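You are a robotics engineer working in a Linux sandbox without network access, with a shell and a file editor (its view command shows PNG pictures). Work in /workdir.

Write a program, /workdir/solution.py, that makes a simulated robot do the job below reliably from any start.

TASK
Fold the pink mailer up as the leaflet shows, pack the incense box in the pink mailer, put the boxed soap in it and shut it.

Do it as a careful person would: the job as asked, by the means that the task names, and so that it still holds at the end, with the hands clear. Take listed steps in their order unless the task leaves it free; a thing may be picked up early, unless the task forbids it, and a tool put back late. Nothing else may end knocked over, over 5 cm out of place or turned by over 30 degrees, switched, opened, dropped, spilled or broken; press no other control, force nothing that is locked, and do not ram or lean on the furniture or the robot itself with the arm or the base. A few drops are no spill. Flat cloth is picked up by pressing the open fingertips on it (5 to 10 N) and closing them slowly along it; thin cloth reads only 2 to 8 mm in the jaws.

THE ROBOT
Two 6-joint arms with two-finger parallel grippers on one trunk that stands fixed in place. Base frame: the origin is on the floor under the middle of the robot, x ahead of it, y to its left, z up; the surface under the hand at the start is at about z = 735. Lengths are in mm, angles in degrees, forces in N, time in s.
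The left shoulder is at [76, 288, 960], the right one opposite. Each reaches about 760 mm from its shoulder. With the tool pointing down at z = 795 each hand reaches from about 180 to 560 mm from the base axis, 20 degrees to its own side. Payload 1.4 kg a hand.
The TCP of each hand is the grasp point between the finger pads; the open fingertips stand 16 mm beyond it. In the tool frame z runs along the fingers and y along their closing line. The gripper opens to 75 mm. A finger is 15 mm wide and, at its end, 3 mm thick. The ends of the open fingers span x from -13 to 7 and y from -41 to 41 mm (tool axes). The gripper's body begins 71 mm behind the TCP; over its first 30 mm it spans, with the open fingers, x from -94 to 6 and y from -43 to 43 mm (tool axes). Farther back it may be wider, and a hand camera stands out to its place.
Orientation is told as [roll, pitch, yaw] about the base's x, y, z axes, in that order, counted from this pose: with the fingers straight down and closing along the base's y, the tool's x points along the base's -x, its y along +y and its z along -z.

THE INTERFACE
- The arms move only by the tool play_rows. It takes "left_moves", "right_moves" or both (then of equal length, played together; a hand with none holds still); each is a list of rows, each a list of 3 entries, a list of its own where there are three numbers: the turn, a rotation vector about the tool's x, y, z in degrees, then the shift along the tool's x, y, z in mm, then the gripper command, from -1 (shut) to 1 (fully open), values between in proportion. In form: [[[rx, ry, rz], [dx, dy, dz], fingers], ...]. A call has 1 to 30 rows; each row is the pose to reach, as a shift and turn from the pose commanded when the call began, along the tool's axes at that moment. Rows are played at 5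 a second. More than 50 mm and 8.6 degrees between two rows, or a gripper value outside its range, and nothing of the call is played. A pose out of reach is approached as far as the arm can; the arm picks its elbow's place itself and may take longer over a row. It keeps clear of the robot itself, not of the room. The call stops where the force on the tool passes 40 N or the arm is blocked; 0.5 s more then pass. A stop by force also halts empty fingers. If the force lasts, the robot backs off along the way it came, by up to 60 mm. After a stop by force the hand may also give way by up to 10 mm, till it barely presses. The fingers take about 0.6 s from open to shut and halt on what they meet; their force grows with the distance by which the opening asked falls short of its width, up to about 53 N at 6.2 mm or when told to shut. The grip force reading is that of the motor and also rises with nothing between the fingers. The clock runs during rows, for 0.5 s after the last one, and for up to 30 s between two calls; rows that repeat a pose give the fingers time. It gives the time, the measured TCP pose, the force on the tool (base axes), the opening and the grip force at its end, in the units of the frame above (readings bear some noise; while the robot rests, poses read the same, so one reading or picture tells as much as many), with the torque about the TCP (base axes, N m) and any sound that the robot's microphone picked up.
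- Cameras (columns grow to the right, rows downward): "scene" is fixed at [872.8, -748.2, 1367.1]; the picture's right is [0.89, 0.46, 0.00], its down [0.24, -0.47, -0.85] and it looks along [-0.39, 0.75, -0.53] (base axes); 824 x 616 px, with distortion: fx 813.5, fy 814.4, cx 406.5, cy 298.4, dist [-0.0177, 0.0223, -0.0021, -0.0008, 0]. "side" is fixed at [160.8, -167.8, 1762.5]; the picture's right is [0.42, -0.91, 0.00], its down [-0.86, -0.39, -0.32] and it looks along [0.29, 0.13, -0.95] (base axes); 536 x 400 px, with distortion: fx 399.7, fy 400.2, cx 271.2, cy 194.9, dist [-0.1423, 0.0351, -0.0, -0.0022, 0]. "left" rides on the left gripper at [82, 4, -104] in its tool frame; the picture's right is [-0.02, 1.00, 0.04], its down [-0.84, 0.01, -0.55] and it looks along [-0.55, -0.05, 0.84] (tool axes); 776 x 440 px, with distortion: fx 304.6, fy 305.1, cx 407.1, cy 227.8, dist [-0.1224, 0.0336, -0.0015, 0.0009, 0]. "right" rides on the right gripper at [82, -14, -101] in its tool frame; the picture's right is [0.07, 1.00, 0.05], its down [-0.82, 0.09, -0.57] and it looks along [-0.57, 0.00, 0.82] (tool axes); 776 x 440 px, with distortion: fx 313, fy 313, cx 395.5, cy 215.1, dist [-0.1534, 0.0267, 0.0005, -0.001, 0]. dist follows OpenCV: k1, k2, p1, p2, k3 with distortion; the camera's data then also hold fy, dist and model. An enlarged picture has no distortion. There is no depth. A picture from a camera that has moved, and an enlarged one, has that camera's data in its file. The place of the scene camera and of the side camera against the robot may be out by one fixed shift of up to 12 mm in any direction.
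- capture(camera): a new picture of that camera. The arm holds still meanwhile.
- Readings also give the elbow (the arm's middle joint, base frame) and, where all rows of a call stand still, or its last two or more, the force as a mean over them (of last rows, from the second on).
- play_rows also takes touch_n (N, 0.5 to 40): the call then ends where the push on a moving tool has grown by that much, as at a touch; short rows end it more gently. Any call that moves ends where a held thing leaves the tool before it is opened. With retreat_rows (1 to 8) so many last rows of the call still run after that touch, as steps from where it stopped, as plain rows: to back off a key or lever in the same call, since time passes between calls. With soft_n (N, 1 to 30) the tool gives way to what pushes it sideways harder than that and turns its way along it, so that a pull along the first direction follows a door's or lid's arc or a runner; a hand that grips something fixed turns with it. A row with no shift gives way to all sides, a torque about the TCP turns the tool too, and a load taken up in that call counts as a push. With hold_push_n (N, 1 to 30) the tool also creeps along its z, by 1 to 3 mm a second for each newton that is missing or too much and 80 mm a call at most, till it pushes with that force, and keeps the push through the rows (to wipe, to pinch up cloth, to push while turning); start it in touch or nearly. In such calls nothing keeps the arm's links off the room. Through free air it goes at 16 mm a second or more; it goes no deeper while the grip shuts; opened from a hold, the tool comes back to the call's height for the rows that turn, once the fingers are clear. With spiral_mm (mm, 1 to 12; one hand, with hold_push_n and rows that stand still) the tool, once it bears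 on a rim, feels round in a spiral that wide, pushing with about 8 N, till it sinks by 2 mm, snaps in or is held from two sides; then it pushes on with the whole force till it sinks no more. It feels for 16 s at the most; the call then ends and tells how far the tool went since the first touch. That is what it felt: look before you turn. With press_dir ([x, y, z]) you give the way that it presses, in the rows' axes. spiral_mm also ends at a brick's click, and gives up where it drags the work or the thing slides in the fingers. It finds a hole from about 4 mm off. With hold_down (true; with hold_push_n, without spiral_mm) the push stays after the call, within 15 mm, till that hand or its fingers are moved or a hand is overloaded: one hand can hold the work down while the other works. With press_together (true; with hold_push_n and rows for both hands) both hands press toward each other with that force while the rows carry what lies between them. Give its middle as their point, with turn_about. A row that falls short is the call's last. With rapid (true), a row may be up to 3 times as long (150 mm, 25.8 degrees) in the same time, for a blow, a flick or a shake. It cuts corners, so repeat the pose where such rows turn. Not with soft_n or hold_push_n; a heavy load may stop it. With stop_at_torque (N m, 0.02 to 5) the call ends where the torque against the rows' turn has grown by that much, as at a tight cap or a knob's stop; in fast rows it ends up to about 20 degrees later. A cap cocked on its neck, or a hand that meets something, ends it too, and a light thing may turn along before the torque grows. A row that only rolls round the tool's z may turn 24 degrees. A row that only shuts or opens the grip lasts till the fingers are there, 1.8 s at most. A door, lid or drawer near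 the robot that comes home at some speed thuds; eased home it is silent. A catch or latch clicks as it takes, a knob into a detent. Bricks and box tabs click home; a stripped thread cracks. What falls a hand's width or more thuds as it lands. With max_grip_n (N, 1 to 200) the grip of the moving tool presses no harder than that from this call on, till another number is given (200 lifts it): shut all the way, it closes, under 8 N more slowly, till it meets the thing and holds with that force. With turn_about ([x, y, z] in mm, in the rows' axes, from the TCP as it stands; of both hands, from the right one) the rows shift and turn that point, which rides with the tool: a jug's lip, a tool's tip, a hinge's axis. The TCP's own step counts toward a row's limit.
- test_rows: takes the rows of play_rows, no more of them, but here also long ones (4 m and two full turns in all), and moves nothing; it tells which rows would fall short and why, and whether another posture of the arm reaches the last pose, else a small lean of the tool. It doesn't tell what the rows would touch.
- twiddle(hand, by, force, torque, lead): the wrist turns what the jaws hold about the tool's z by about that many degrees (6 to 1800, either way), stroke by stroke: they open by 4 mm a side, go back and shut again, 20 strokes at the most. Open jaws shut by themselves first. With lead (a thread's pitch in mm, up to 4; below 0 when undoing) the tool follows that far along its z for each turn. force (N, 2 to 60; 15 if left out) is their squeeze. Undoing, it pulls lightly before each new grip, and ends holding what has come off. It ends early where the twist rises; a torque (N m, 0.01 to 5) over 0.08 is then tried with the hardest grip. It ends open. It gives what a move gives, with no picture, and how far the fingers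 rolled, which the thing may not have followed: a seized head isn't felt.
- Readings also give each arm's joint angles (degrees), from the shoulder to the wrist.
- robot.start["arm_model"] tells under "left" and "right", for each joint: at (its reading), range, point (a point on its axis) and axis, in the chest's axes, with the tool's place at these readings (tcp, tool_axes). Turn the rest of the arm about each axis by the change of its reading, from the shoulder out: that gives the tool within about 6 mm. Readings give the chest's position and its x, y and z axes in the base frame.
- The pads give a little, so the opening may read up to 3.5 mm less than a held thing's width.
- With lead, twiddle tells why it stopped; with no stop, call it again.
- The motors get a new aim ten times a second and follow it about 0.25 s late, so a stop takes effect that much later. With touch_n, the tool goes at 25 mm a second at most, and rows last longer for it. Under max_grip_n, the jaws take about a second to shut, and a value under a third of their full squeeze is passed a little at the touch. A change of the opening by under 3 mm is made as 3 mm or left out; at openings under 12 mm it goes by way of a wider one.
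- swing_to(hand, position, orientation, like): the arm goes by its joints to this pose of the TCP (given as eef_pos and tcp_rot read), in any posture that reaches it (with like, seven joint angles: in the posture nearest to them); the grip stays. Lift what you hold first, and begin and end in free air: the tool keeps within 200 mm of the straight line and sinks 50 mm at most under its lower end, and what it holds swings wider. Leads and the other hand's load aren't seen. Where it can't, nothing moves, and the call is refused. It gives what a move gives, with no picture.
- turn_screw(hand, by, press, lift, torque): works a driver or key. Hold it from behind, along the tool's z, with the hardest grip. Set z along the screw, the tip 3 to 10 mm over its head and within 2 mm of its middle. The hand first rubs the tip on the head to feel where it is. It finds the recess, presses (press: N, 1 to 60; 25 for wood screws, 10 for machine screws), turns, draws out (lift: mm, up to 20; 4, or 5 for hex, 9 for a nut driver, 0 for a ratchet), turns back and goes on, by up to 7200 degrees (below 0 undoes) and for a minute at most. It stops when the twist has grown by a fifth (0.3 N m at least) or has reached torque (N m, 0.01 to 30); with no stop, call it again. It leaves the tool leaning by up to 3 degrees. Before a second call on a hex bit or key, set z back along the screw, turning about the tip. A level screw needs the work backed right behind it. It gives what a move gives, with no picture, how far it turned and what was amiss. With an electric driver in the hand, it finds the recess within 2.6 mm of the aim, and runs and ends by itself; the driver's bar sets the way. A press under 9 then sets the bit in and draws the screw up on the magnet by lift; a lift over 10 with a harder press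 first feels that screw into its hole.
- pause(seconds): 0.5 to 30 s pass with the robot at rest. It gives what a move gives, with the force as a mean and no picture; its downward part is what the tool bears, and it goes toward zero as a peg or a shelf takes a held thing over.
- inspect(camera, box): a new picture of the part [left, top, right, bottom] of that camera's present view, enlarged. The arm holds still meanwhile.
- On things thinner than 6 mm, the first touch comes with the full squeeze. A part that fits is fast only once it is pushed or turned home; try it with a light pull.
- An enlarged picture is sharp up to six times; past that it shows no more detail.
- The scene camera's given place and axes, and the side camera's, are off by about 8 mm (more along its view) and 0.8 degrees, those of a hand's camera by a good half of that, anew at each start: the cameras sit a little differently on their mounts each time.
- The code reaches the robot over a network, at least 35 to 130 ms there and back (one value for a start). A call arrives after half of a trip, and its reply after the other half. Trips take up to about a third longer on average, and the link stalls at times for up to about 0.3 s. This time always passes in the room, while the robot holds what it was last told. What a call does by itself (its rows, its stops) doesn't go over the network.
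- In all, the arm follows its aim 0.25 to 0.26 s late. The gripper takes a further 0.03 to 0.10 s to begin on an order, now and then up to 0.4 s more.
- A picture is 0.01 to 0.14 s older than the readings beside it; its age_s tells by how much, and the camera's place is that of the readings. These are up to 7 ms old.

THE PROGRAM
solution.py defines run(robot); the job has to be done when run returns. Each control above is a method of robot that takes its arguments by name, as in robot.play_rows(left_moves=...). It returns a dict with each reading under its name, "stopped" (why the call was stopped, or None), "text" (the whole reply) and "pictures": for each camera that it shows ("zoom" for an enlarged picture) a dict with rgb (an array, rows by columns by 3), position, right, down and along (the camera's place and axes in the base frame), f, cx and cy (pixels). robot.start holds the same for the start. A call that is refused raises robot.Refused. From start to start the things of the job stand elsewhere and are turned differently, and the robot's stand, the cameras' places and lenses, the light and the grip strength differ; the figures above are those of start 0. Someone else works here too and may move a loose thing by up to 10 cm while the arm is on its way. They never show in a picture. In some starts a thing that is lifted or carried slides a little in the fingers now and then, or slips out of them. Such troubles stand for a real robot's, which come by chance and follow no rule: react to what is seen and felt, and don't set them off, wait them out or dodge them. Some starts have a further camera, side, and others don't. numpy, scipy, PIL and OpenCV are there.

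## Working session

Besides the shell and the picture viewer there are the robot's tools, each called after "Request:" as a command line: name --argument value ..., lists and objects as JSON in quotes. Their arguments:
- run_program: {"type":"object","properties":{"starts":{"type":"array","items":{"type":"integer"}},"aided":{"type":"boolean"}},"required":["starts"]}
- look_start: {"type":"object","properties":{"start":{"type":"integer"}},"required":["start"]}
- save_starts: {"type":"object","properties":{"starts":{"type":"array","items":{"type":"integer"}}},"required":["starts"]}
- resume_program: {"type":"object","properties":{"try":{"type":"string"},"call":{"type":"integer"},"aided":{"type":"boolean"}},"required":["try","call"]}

Start 0 reads:
t: 0.0
left_eef_pos: [324.3, 78.5, 948.9]
left_tcp_rot: [-0.6, -0.1, -0.1]
left_force: [-0.6, 0.4, -0.1]
left_wrist_torque: [0.0, 0.02, 0.02]
left_grip_width: 75.0
left_gripper_force: 0.1
left_joint angles: [35.5, 23.6, 0.0, 83.0, 72.9, 89.6, 35.4]
left_elbow: [162.1, 227.1, 1201.9]
right_eef_pos: [244.6, -483.4, 1003.4]
right_tcp_rot: [-0.9, 0.1, -0.1]
right_force: [0.1, 1.1, -0.2]
right_wrist_torque: [0.02, -0.01, -0.02]
right_grip_width: 75.0
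right_gripper_force: 0.0
right_joint angles: [-38.3, 4.3, 0.0, 94.9, 80.4, 90.8, -38.2]
right_elbow: [91.1, -325.1, 1223.0]
chest position: [-0.0, 0.0, 960.1]
chest axes: [[1.0, 0.0002, 0.0], [-0.0002, 1.0, 0.0], [0.0, 0.0, 1.0]]
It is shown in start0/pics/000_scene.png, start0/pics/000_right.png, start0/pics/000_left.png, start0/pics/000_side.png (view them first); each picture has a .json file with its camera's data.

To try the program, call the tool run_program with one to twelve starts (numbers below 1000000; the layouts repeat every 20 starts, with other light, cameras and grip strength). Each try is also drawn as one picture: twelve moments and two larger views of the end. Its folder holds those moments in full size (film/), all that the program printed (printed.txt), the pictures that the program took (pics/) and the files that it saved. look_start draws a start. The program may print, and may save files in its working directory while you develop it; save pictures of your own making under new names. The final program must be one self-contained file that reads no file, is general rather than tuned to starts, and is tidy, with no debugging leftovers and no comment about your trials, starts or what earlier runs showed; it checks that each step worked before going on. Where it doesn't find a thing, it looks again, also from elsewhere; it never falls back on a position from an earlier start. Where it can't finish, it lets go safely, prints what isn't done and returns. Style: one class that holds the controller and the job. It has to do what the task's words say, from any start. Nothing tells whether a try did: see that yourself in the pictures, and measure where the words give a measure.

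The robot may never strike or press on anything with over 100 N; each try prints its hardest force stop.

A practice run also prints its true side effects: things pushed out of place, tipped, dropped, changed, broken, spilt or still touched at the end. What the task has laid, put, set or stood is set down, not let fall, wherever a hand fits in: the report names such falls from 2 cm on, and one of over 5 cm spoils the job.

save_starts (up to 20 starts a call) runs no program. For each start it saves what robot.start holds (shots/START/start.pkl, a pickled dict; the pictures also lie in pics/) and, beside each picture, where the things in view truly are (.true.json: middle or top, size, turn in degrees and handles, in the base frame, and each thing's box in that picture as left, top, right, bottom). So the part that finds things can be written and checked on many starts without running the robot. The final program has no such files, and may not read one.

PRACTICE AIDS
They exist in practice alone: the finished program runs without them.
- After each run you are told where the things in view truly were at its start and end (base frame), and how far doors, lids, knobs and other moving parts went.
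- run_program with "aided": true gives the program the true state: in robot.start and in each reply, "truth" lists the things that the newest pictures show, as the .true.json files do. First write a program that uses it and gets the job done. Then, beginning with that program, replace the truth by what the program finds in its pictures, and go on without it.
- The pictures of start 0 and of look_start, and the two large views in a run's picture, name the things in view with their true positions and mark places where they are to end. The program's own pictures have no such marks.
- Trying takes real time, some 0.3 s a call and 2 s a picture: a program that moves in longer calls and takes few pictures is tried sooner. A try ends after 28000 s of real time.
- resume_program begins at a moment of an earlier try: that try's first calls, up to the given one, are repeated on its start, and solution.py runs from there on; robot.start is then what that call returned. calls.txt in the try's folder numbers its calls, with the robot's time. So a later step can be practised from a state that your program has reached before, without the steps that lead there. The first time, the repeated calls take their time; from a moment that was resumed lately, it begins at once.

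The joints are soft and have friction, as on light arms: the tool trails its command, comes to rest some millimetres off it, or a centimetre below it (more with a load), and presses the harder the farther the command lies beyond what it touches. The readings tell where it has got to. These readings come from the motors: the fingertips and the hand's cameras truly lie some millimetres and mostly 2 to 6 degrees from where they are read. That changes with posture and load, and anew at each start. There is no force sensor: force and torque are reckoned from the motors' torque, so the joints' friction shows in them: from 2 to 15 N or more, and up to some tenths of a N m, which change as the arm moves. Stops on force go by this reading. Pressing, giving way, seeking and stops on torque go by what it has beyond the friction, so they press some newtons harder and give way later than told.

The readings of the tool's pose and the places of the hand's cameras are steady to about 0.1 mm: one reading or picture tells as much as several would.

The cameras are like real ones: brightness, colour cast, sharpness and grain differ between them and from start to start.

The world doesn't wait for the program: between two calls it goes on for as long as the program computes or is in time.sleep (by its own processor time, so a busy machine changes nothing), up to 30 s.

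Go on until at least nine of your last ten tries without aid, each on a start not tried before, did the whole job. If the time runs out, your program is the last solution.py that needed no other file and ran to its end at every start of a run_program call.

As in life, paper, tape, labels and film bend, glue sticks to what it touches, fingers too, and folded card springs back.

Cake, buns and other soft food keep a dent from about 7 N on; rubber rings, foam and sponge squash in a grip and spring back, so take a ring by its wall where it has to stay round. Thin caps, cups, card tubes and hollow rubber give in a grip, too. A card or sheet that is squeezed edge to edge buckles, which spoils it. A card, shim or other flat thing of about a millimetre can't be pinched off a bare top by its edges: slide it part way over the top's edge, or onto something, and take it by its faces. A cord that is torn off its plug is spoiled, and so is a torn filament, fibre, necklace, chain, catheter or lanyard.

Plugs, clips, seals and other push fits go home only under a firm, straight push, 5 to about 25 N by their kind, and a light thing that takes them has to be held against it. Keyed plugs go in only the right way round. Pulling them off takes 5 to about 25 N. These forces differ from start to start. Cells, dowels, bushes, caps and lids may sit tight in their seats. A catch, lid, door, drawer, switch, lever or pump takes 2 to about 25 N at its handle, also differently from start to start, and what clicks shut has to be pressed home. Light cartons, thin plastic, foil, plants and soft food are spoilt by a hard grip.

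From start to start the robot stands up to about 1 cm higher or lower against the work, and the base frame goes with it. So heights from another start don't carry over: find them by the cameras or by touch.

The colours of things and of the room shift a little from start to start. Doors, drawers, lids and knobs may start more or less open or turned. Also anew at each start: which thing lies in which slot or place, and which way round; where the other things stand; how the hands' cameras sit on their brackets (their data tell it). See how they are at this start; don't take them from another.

```bash
cd /workdir; ls -laR . | head -50; cat start0/pics/*.json; nproc; free -g; python3 -c "import cv2,scipy,numpy;print(cv2.__version__,scipy.__version__,numpy.__version__)"
```

```text
.:
total 16
drwxr-xr-x  4 agent agent 4096 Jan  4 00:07 .
drwxr-xr-x 22 root  root  4096 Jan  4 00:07 ..
drwxr-xr-x  2 agent agent 4096 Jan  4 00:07 pics
drwxr-xr-x  3 agent agent 4096 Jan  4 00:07 start0

./pics:
total 8
drwxr-xr-x 2 agent agent 4096 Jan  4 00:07 .
drwxr-xr-x 4 agent agent 4096 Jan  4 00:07 ..

./start0:
total 12
drwxr-xr-x 3 agent agent 4096 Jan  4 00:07 .
drwxr-xr-x 4 agent agent 4096 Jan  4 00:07 ..
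drwxr-xr-x 2 agent agent 4096 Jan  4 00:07 pics

./start0/pics:
total 1932
drwxr-xr-x 2 agent agent   4096 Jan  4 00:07 .
drwxr-xr-x 3 agent agent   4096 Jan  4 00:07 ..
-rw-r--r-- 1 agent agent    274 Jan  1  1970 000_left.json
-rw-r--r-- 1 agent agent 462401 Jan  1  1970 000_left.png
-rw-r--r-- 1 agent agent    277 Jan  1  1970 000_right.json
-rw-r--r-- 1 agent agent 432564 Jan  1  1970 000_right.png
-rw-r--r-- 1 agent agent    276 Jan  1  1970 000_scene.json
-rw-r--r-- 1 agent agent 750492 Jan  1  1970 000_scene.png
-rw-r--r-- 1 agent agent    273 Jan  1  1970 000_side.json
-rw-r--r-- 1 agent agent 300056 Jan  1  1970 000_side.png
{"position": [243.5, 83.2, 1054.3], "right": [0.0209, 0.9983, -0.0538], "down": [0.838, 0.0118, 0.5457], "along": [0.5454, -0.0565, -0.8363], "f": 304.6, "cx": 407.1, "cy": 227.8, "fy": 305.1, "dist": [-0.1224, 0.0336, -0.0015, 0.0009, 0], "model": "radial", "age_s": 0.036}{"position": [162.7, -496.3, 1105.7], "right": [-0.0709, 0.9953, -0.0657], "down": [0.8218, 0.0955, 0.5617], "along": [0.5654, -0.0141, -0.8247], "f": 313.0, "cx": 395.5, "cy": 215.1, "fy": 313.0, "dist": [-0.1534, 0.0267, 0.0005, -0.001, 0], "model": "radial", "age_s": 0.027}{"position": [872.8, -748.2, 1367.1], "right": [0.8887, 0.4585, 0.0], "down": [0.2431, -0.4712, -0.8478], "along": [-0.3888, 0.7535, -0.5302], "f": 813.5, "cx": 406.5, "cy": 298.4, "fy": 814.4, "dist": [-0.0177, 0.0223, -0.0021, -0.0008, 0], "model": "radial", "age_s": 0.106}{"position": [160.8, -167.8, 1762.5], "right": [0.4162, -0.9093, 0.0], "down": [-0.861, -0.3941, -0.3214], "along": [0.2923, 0.1338, -0.9469], "f": 399.7, "cx": 271.2, "cy": 194.9, "fy": 400.2, "dist": [-0.1423, 0.0351, -0.0, -0.0022, 0], "model": "radial", "age_s": 0.088}2
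               total        used        free      shared  buff/cache   available
Mem:               3           0           3           0           0           3
Swap:              0           0           0
4.12.0 1.16.1 2.3.5
```

View /workdir/start0/pics/000_scene.png

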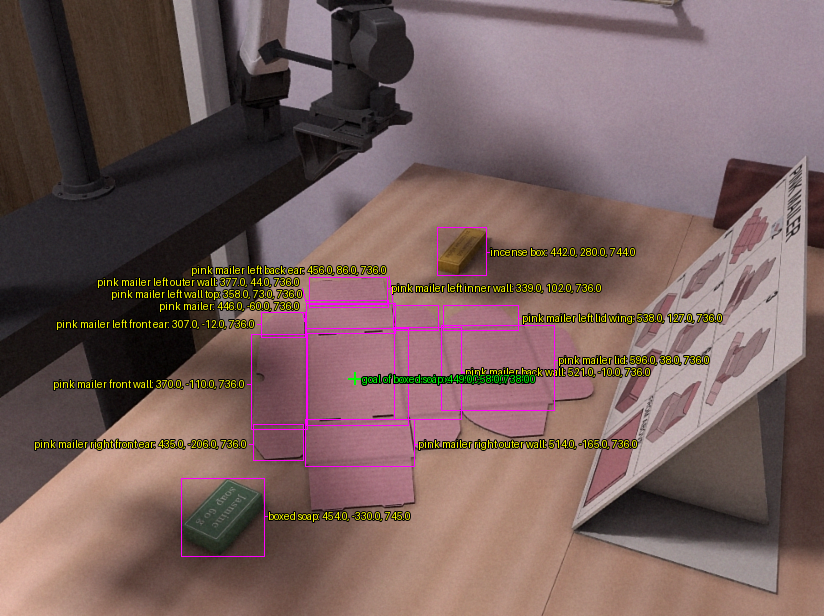

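View /workdir/start0/pics/000_right.png

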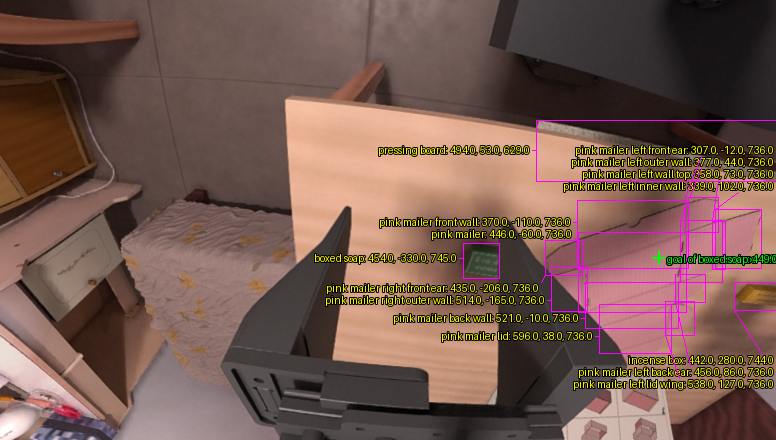

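View /workdir/start0/pics/000_left.png

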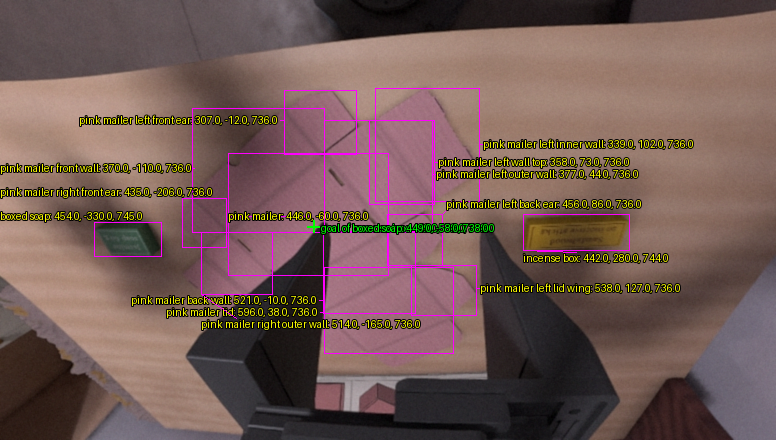

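View /workdir/start0/pics/000_side.png

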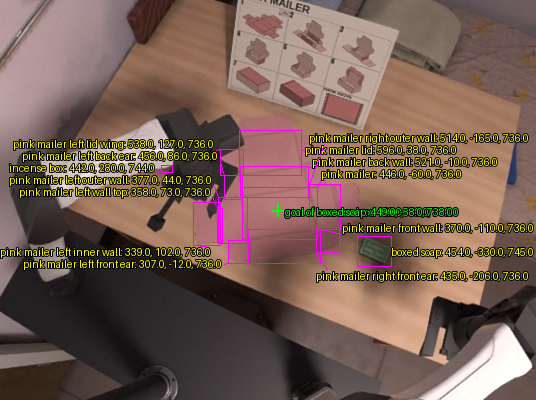

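Request:
save_starts --starts '[0,1,2,3,4,5,6,7,8,9,10,11,12,13,14,15,16,17,18,19]'

```text
shots/0: start.pkl, pics/000_scene.true.json, pics/000_right.true.json, pics/000_left.true.json, pics/000_side.true.json
shots/1: start.pkl, pics/000_scene.true.json, pics/000_right.true.json, pics/000_left.true.json, pics/000_side.true.json
shots/2: start.pkl, pics/000_scene.true.json, pics/000_right.true.json, pics/000_left.true.json, pics/000_side.true.json
shots/3: start.pkl, pics/000_scene.true.json, pics/000_right.true.json, pics/000_left.true.json, pics/000_side.true.json
shots/4: start.pkl, pics/000_scene.true.json, pics/000_right.true.json, pics/000_left.true.json, pics/000_side.true.json
shots/5: start.pkl, pics/000_scene.true.json, pics/000_right.true.json, pics/000_left.true.json, pics/000_side.true.json
shots/6: start.pkl, pics/000_scene.true.json, pics/000_right.true.json, pics/000_left.true.json, pics/000_side.true.json
shots/7: start.pkl, pics/000_scene.true.json, pics/000_right.true.json, pics/000_left.true.json, pics/000_side.true.json
shots/8: start.pkl, pics/000_scene.true.json, pics/000_right.true.json, pics/000_left.true.json, pics/000_side.true.json
shots/9: start.pkl, pics/000_scene.true.json, pics/000_right.true.json, pics/000_left.true.json, pics/000_side.true.json
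shots/10: start.pkl, pics/000_scene.true.json, pics/000_right.true.json, pics/000_left.true.json, pics/000_side.true.json
shots/11: start.pkl, pics/000_scene.true.json, pics/000_right.true.json, pics/000_left.true.json, pics/000_side.true.json
shots/12: start.pkl, pics/000_scene.true.json, pics/000_right.true.json, pics/000_left.true.json, pics/000_side.true.json
shots/13: start.pkl, pics/000_scene.true.json, pics/000_right.true.json, pics/000_left.true.json, pics/000_side.true.json
shots/14: start.pkl, pics/000_scene.true.json, pics/000_right.true.json, pics/000_left.true.json, pics/000_side.true.json
shots/15: start.pkl, pics/000_scene.true.json, pics/000_right.true.json, pics/000_left.true.json, pics/000_side.true.json
shots/16: start.pkl, pics/000_scene.true.json, pics/000_right.true.json, pics/000_left.true.json, pics/000_side.true.json
shots/17: start.pkl, pics/000_scene.true.json, pics/000_right.true.json, pics/000_left.true.json, pics/000_side.true.json
shots/18: start.pkl, pics/000_scene.true.json, pics/000_right.true.json, pics/000_left.true.json, pics/000_side.true.json
shots/19: start.pkl, pics/000_scene.true.json, pics/000_right.true.json, pics/000_left.true.json, pics/000_side.true.json
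```

```bash
cd /workdir; ls shots/0 shots/0/pics; cat shots/0/pics/*scene*.true.json
```

```text
shots/0:
pics
start.pkl

shots/0/pics:
000_left.json
000_left.png
000_left.true.json
000_right.json
000_right.png
000_right.true.json
000_scene.json
000_scene.png
000_scene.true.json
000_side.json
000_side.png
000_side.true.json
{"time_s": 0.0, "things": [{"name": "pink mailer", "centre": [446.0, -60.0, 736.0], "size": [186.0, 118.0, 3.0], "yaw": -57.0, "tilt": 0, "foot_top_z": [735.0, 738.0], "box": [306, 328, 408, 425]}, {"name": "incense box", "centre": [442.0, 280.0, 744.0], "size": [120.0, 36.0, 18.0], "yaw": -87.0, "tilt": 0, "foot_top_z": [735.0, 753.0], "box": [437, 227, 486, 275]}, {"name": "pink mailer inside", "top": [449.0, -58.0, 738.0], "size": [142.0, 91.0], "yaw": -57.0}, {"name": "boxed soap", "centre": [454.0, -330.0, 745.0], "size": [72.0, 46.0, 20.0], "yaw": -90.0, "tilt": 0, "foot_top_z": [735.0, 755.0], "box": [181, 478, 264, 556]}, {"name": "pink mailer left inner wall", "centre": [339.0, 102.0, 736.0], "handles": [[326.0, 121.0, 736.0]], "moves": "turns", "axis": [0.84, 0.55, 0.0], "pivot": [356.0, 76.0, 736.0], "now": 0.0, "shut_open": [90.0, 0.0], "box": [309, 277, 387, 304]}, {"name": "pink mailer left wall top", "centre": [358.0, 73.0, 736.0], "moves": "turns", "axis": [0.84, 0.55, 0.0], "pivot": [360.0, 70.0, 736.0], "now": 0.0, "shut_open": [90.0, 0.0], "box": [309, 300, 388, 307]}, {"name": "pink mailer left outer wall", "centre": [377.0, 44.0, 736.0], "moves": "turns", "axis": [0.84, 0.55, 0.0], "pivot": [394.0, 18.0, 736.0], "now": -0.0, "shut_open": [90.0, 0.0], "box": [306, 303, 395, 333]}, {"name": "pink mailer left front ear", "centre": [307.0, -12.0, 736.0], "handles": [[299.0, 7.0, 736.0]], "moves": "turns", "axis": [0.84, 0.55, 0.0],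 "pivot": [320.0, -35.0, 736.0], "now": -0.0, "shut_open": [90.0, 0.0], "box": [261, 312, 305, 337]}, {"name": "pink mailer left back ear", "centre": [456.0, 86.0, 736.0], "handles": [[442.0, 101.0, 736.0]], "moves": "turns", "axis": [0.84, 0.55, 0.0], "pivot": [472.0, 65.0, 736.0], "now": 0.0, "shut_open": [90.0, 0.0], "box": [393, 305, 438, 330]}, {"name": "pink mailer front wall", "centre": [370.0, -110.0, 736.0], "moves": "turns", "axis": [-0.55, 0.84, 0.0], "pivot": [396.0, -93.0, 736.0], "now": 0.0, "shut_open": [90.0, 0.0], "box": [251, 334, 307, 429]}, {"name": "pink mailer left lid wing", "centre": [538.0, 127.0, 736.0], "handles": [[536.0, 152.0, 736.0]], "moves": "turns", "axis": [0.84, 0.55, 0.0], "pivot": [549.0, 106.0, 736.0], "now": 0.0, "shut_open": [90.0, 0.0], "box": [443, 305, 518, 330]}, {"name": "pink mailer back wall", "centre": [521.0, -10.0, 736.0], "moves": "turns", "axis": [0.55, -0.84, 0.0], "pivot": [495.0, -28.0, 736.0], "now": -0.0, "shut_open": [90.0, 0.0], "box": [394, 327, 461, 419]}, {"name": "pink mailer lid", "centre": [596.0, 38.0, 736.0], "moves": "turns", "axis": [0.55, -0.84, 0.0], "pivot": [548.0, 7.0, 736.0], "now": -0.0, "shut_open": [90.0, 0.0], "box": [441, 325, 554, 410]}, {"name": "pressing board", "centre": [494.0, 53.0, 629.0], "size": [660.0, 510.0, 7.0], "yaw": -87.0, "tilt": 0, "foot_top_z": [626.0, 633.0]}, {"name": "pink mailer right front ear", "centre": [435.0, -206.0, 736.0], "handles": [[450.0, -222.0, 736.0]], "moves": "turns", "axis": [-0.84, -0.55, 0.0], "pivot": [419.0, -186.0, 736.0], "now": -0.0, "shut_open": [90.0, 0.0], "box": [253, 424, 303, 460]}, {"name": "pink mailer right outer wall", "centre": [514.0, -165.0, 736.0], "moves": "turns", "axis": [-0.84, -0.55, 0.0], "pivot": [497.0, -138.0, 736.0], "now":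 -0.0, "shut_open": [90.0, 0.0], "box": [305, 419, 414, 466]}]}
```

```bash
cd /workdir; cat > /tmp/a.py <<'E'
import json,glob,pickle
import numpy as np,cv2
for s in range(20):
    T={}
    for f in glob.glob(f'shots/{s}/pics/*.true.json'):
        for t in json.load(open(f))['things']: T[t['name']]=t
    st=pickle.load(open(f'shots/{s}/start.pkl','rb'))
    print(s,list(st['pictures']),st['left_eef_pos'],st['right_eef_pos'],st['chest position'])
    for n,t in T.items():
        if 'moves' not in t: print('   ',n,t.get('centre',t.get('top')),t['size'],t['yaw'])
    if s==0:
        for n,t in T.items(): print(t)
        print({k:v for k,v in st.items() if k!='pictures'})
E
python3 /tmp/a.py
python3 - <<'E'
import cv2,numpy as np
for cam,w,h in (('scene',480,360),('side',480,360)):
    ims=[cv2.resize(cv2.imread(f'/workdir/shots/{s}/pics/000_{cam}.png'),(w,h),interpolation=cv2.INTER_AREA) for s in range(20)]
    cv2.imwrite(f'/tmp/{cam}.jpg',np.vstack([np.hstack(ims[i*4:i*4+4]) for i in range(5)]))
E
```

```text
0 ['scene', 'right', 'left', 'side'] [324.3, 78.5, 948.9] [244.6, -483.4, 1003.4] [-0.0, 0.0, 960.1]
    pink mailer [446.0, -60.0, 736.0] [186.0, 118.0, 3.0] -57.0
    incense box [442.0, 280.0, 744.0] [120.0, 36.0, 18.0] -87.0
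    pink mailer inside [449.0, -58.0, 738.0] [142.0, 91.0] -57.0
    boxed soap [454.0, -330.0, 745.0] [72.0, 46.0, 20.0] -90.0
    pressing board [494.0, 53.0, 629.0] [660.0, 510.0, 7.0] -87.0
{'name': 'pink mailer', 'centre': [446.0, -60.0, 736.0], 'size': [186.0, 118.0, 3.0], 'yaw': -57.0, 'tilt': 0, 'foot_top_z': [735.0, 738.0], 'box': [228, 153, 388, 275]}
{'name': 'incense box', 'centre': [442.0, 280.0, 744.0], 'size': [120.0, 36.0, 18.0], 'yaw': -87.0, 'tilt': 0, 'foot_top_z': [735.0, 753.0], 'box': [523, 214, 629, 250]}
{'name': 'pink mailer inside', 'top': [449.0, -58.0, 738.0], 'size': [142.0, 91.0], 'yaw': -57.0}
{'name': 'boxed soap', 'centre': [454.0, -330.0, 745.0], 'size': [72.0, 46.0, 20.0], 'yaw': -90.0, 'tilt': 0, 'foot_top_z': [735.0, 755.0], 'box': [94, 222, 161, 256]}
{'name': 'pink mailer left inner wall', 'centre': [339.0, 102.0, 736.0], 'handles': [[326.0, 121.0, 736.0]], 'moves': 'turns', 'axis': [0.84, 0.55, 0.0], 'pivot': [356.0, 76.0, 736.0], 'now': 0.0, 'shut_open': [90.0, 0.0], 'box': [375, 88, 479, 201]}
{'name': 'pink mailer left wall top', 'centre': [358.0, 73.0, 736.0], 'moves': 'turns', 'axis': [0.84, 0.55, 0.0], 'pivot': [360.0, 70.0, 736.0], 'now': 0.0, 'shut_open': [90.0, 0.0], 'box': [369, 120, 434, 204]}
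{'name': 'pink mailer left outer wall', 'centre': [377.0, 44.0, 736.0], 'moves': 'turns', 'axis': [0.84, 0.55, 0.0], 'pivot': [394.0, 18.0, 736.0], 'now': -0.0, 'shut_open': [90.0, 0.0], 'box': [324, 120, 432, 231]}
{'name': 'pink mailer left front ear', 'centre': [307.0, -12.0, 736.0], 'handles': [[299.0, 7.0, 736.0]], 'moves': 'turns', 'axis': [0.84, 0.55, 0.0], 'pivot': [320.0, -35.0, 736.0], 'now': -0.0, 'shut_open': [90.0, 0.0], 'box': [284, 90, 356, 154]}
{'name': 'pink mailer left back ear', 'centre': [456.0, 86.0, 736.0], 'handles': [[442.0, 101.0, 736.0]], 'moves': 'turns', 'axis': [0.84, 0.55, 0.0], 'pivot': [472.0, 65.0, 736.0], 'now': 0.0, 'shut_open': [90.0, 0.0], 'box': [387, 214, 442, 265]}
{'name': 'pink mailer front wall', 'centre': [370.0, -110.0, 736.0], 'moves': 'turns', 'axis': [-0.55, 0.84, 0.0], 'pivot': [396.0, -93.0, 736.0], 'now': 0.0, 'shut_open': [90.0, 0.0], 'box': [192, 108, 324, 232]}
{'name': 'pink mailer left lid wing', 'centre': [538.0, 127.0, 736.0], 'handles': [[536.0, 152.0, 736.0]], 'moves': 'turns', 'axis': [0.84, 0.55, 0.0], 'pivot': [549.0, 106.0, 736.0], 'now': 0.0, 'shut_open': [90.0, 0.0], 'box': [411, 265, 476, 315]}
{'name': 'pink mailer back wall', 'centre': [521.0, -10.0, 736.0], 'moves': 'turns', 'axis': [0.55, -0.84, 0.0], 'pivot': [495.0, -28.0, 736.0], 'now': -0.0, 'shut_open': [90.0, 0.0], 'box': [323, 232, 415, 313]}
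{'name': 'pink mailer lid', 'centre': [596.0, 38.0, 736.0], 'moves': 'turns', 'axis': [0.55, -0.84, 0.0], 'pivot': [548.0, 7.0, 736.0], 'now': -0.0, 'shut_open': [90.0, 0.0], 'box': [324, 267, 453, 353]}
{'name': 'pressing board', 'centre': [494.0, 53.0, 629.0], 'size': [660.0, 510.0, 7.0], 'yaw': -87.0, 'tilt': 0, 'foot_top_z': [626.0, 633.0]}
{'name': 'pink mailer right front ear', 'centre': [435.0, -206.0, 736.0], 'handles': [[450.0, -222.0, 736.0]], 'moves': 'turns', 'axis': [-0.84, -0.55, 0.0], 'pivot': [419.0, -186.0, 736.0], 'now': -0.0, 'shut_open': [90.0, 0.0], 'box': [182, 198, 226, 247]}
{'name': 'pink mailer right outer wall', 'centre': [514.0, -165.0, 736.0], 'moves': 'turns', 'axis': [-0.84, -0.55, 0.0], 'pivot': [497.0, -138.0, 736.0], 'now': -0.0, 'shut_open': [90.0, 0.0], 'box': [201, 232, 272, 294]}
{'stopped': None, 'text': 't: 0.0\nleft_eef_pos: [324.3, 78.5, 948.9]\nleft_tcp_rot: [-0.6, -0.1, -0.1]\nleft_force: [-0.6, 0.4, -0.1]\nleft_wrist_torque: [0.0, 0.02, 0.02]\nleft_grip_width: 75.0\nleft_gripper_force: 0.1\nleft_joint angles: [35.5, 23.6, 0.0, 83.0, 72.9, 89.6, 35.4]\nleft_elbow: [162.1, 227.1, 1201.9]\nright_eef_pos: [244.6, -483.4, 1003.4]\nright_tcp_rot: [-0.9, 0.1, -0.1]\nright_force: [0.1, 1.1, -0.2]\nright_wrist_torque: [0.02, -0.01, -0.02]\nright_grip_width: 75.0\nright_gripper_force: 0.0\nright_joint angles: [-38.3, 4.3, 0.0, 94.9, 80.4, 90.8, -38.2]\nright_elbow: [91.1, -325.1, 1223.0]\nchest position: [-0.0, 0.0, 960.1]\nchest axes: [[1.0, 0.0002, 0.0], [-0.0002, 1.0, 0.0], [0.0, 0.0, 1.0]]', 't': 0.0, 'left_eef_pos': [324.3, 78.5, 948.9], 'left_tcp_rot': [-0.6, -0.1, -0.1], 'left_force': [-0.6, 0.4, -0.1], 'left_wrist_torque': [0.0, 0.02, 0.02], 'left_grip_width': 75.0, 'left_gripper_force': 0.1, 'left_joint angles': [35.5, 23.6, 0.0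, 83.0, 72.9, 89.6, 35.4], 'left_elbow': [162.1, 227.1, 1201.9], 'right_eef_pos': [244.6, -483.4, 1003.4], 'right_tcp_rot': [-0.9, 0.1, -0.1], 'right_force': [0.1, 1.1, -0.2], 'right_wrist_torque': [0.02, -0.01, -0.02], 'right_grip_width': 75.0, 'right_gripper_force': 0.0, 'right_joint angles': [-38.3, 4.3, 0.0, 94.9, 80.4, 90.8, -38.2], 'right_elbow': [91.1, -325.1, 1223.0], 'chest position': [-0.0, 0.0, 960.1], 'chest axes': [[1.0, 0.0002, 0.0], [-0.0002, 1.0, 0.0], [0.0, 0.0, 1.0]], 'arm_model': {'left': {'at': [35.52, 23.61, 0.0, 83.02, 72.88, 89.57, 35.37], 'range': [[-148.0, 173.0], [-88.0, 118.0], [0.0, 0.0], [2.0, 175.0], [-88.0, 88.0], [2.0, 178.0], [-118.0, 118.0]], 'point': [[60.0, 300.0, -40.9], [76.3, 288.4, 0.0], [76.3, 288.4, 0.0], [162.3, 226.9, 241.9], [367.4, 80.6, 229.3], [400.1, 57.3, 155.6], [368.0, 79.8, 120.0]], 'axis': [[0.0, 0.0, -1.0], [0.581, 0.8139, 0.0], [0.0, 0.0, 0.0], [0.581, 0.8139, 0.0], [0.581, 0.8139, 0.0], [0.8139, -0.5809, 0.0084], [-0.0025, 0.0111, 0.9999]], 'slides': [False, False, False, False, False, False, False], 'tcp': [324.3, 78.5, -11.1], 'tool_axes': [[-1.0, 0.0026, -0.0025], [0.0026, 0.9999, -0.0111], [0.0025, -0.0111, -0.9999]]}, 'right': {'at': [-38.32, 4.26, 0.0, 94.89, 80.37, 90.76, -38.24], 'range': [[-148.0, 173.0], [-88.0, 118.0], [0.0, 0.0], [2.0, 175.0], [-88.0, 88.0], [2.0, 178.0], [-118.0, 118.0]], 'point': [[60.0, -300.0, -40.9], [75.7, -312.4, 0.0], [75.7, -312.4, 0.0], [91.1, -324.5, 263.3], [288.3, -480.4, 283.6], [319.8, -505.4, 209.9], [288.8, -481.4, 174.3]], 'axis': [[0.0, 0.0, 1.0], [0.6201, 0.7845, 0.0], [0.0, 0.0, 0.0], [0.6201, 0.7845, 0.0], [0.6201, 0.7845, 0.0], [-0.7845, 0.6201, -0.0085], [-0.0016, -0.0157, -0.9999]], 'slides': [False, False, False, False, False, False, False], 'tcp': [244.6, -483.4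, 43.4], 'tool_axes': [[-1.0, 0.0015, 0.0015], [0.0015, 0.9999, -0.0157], [-0.0016, -0.0157, -0.9999]]}}}
1 ['scene', 'right', 'left', 'side'] [268.6, 45.6, 943.3] [299.8, -256.7, 1001.3] [-0.1, -0.1, 960.1]
    pink mailer [478.0, -154.0, 730.0] [186.0, 118.0, 3.0] 17.0
    incense box [417.0, 238.0, 738.0] [120.0, 36.0, 18.0] -85.0
    pink mailer inside [477.0, -150.0, 732.0] [142.0, 91.0] 17.0
    boxed soap [437.0, -365.0, 739.0] [72.0, 46.0, 20.0] -70.0
2 ['scene', 'right', 'left', 'side'] [272.9, 452.1, 993.5] [307.8, -130.4, 1007.1] [0.1, 0.0, 960.0]
    pink mailer [379.0, -27.0, 730.0] [186.0, 118.0, 3.0] -107.0
    incense box [482.0, 290.0, 738.0] [120.0, 36.0, 18.0] -96.0
    pink mailer inside [383.0, -28.0, 732.0] [142.0, 91.0] -107.0
    boxed soap [430.0, -348.0, 739.0] [72.0, 46.0, 20.0] -135.0
3 ['scene', 'right', 'left', 'side'] [315.9, 92.9, 950.3] [384.5, -221.9, 949.1] [-0.0, 0.0, 960.2]
    pink mailer [442.0, -45.0, 739.0] [186.0, 118.0, 3.0] -100.0
    incense box [416.0, 264.0, 747.0] [120.0, 36.0, 18.0] -84.0
    pink mailer inside [446.0, -46.0, 741.0] [142.0, 91.0] -100.0
    boxed soap [486.0, -333.0, 748.0] [72.0, 46.0, 20.0] -78.0
4 ['scene', 'right', 'left', 'side'] [315.1, 112.2, 942.3] [266.7, -461.0, 1021.0] [-0.0, -0.0, 959.9]
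    pink mailer [447.0, 0.0, 731.0] [186.0, 118.0, 3.0] -72.0
    incense box [484.0, 341.0, 739.0] [120.0, 36.0, 18.0] -95.0
    pink mailer inside [451.0, 1.0, 733.0] [142.0, 91.0] -72.0
    boxed soap [431.0, -298.0, 740.0] [72.0, 46.0, 20.0] -89.0
5 ['scene', 'right', 'left', 'side'] [270.8, 43.0, 944.5] [291.8, -162.3, 985.8] [0.1, 0.0, 960.1]
    pink mailer [347.0, -70.0, 733.0] [186.0, 118.0, 3.0] -97.0
    incense box [369.0, 258.0, 741.0] [120.0, 36.0, 18.0] -89.0
    pink mailer inside [351.0, -71.0, 735.0] [142.0, 91.0] -97.0
    boxed soap [347.0, -376.0, 742.0] [72.0, 46.0, 20.0] -104.0
6 ['scene', 'right', 'left', 'side'] [259.7, 471.3, 1010.3] [358.9, -163.7, 948.6] [0.1, 0.2, 959.9]
    pink mailer [389.0, 15.0, 737.0] [186.0, 118.0, 3.0] -160.0
    incense box [369.0, 328.0, 744.0] [120.0, 36.0, 18.0] -90.0
    pink mailer inside [390.0, 11.0, 738.0] [142.0, 91.0] -160.0
    boxed soap [381.0, -328.0, 745.0] [72.0, 46.0, 20.0] -95.0
7 ['scene', 'right', 'left', 'side'] [313.6, 241.8, 980.9] [267.2, -56.0, 991.4] [0.1, 0.1, 960.0]
    pink mailer [368.0, 136.0, 731.0] [186.0, 118.0, 3.0] -54.0
    incense box [346.0, 380.0, 739.0] [120.0, 36.0, 18.0] -84.0
    pink mailer inside [371.0, 138.0, 733.0] [142.0, 91.0] -54.0
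    boxed soap [391.0, -290.0, 740.0] [72.0, 46.0, 20.0] -99.0
8 ['scene', 'right', 'left', 'side'] [382.5, 266.9, 951.4] [268.9, -50.8, 952.2] [0.1, 0.0, 960.0]
    pink mailer [336.0, 33.0, 741.0] [186.0, 118.0, 3.0] -122.0
    incense box [346.0, 387.0, 749.0] [120.0, 36.0, 18.0] -84.0
    pink mailer inside [339.0, 31.0, 743.0] [142.0, 91.0] -122.0
    boxed soap [401.0, -228.0, 750.0] [72.0, 46.0, 20.0] -91.0
9 ['scene', 'right', 'left', 'side'] [379.9, 197.1, 954.7] [272.8, -38.5, 977.3] [-0.0, -0.2, 960.0]
    pink mailer [397.0, 51.0, 743.0] [186.0, 118.0, 3.0] -83.0
    incense box [455.0, 391.0, 750.0] [120.0, 36.0, 18.0] -89.0
    pink mailer inside [401.0, 52.0, 744.0] [142.0, 91.0] -83.0
    boxed soap [444.0, -208.0, 751.0] [72.0, 46.0, 20.0] -87.0
10 ['scene', 'right', 'left', 'side'] [327.6, 73.3, 941.0] [240.7, -488.1, 1015.0] [-0.1, -0.0, 960.1]
    pink mailer [425.0, -64.0, 729.0] [186.0, 118.0, 3.0] -93.0
    incense box [471.0, 269.0, 737.0] [120.0, 36.0, 18.0] -86.0
    pink mailer inside [429.0, -64.0, 731.0] [142.0, 91.0] -93.0
    boxed soap [488.0, -352.0, 738.0] [72.0, 46.0, 20.0] -84.0Traceback (most recent call last):
  File "/tmp/a.py", line 10, in <module>
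    if 'moves' not in t: print('   ',n,t.get('centre',t.get('top')),t['size'],t['yaw'])
                                                                    ~^^^^^^^^
KeyError: 'size'
```

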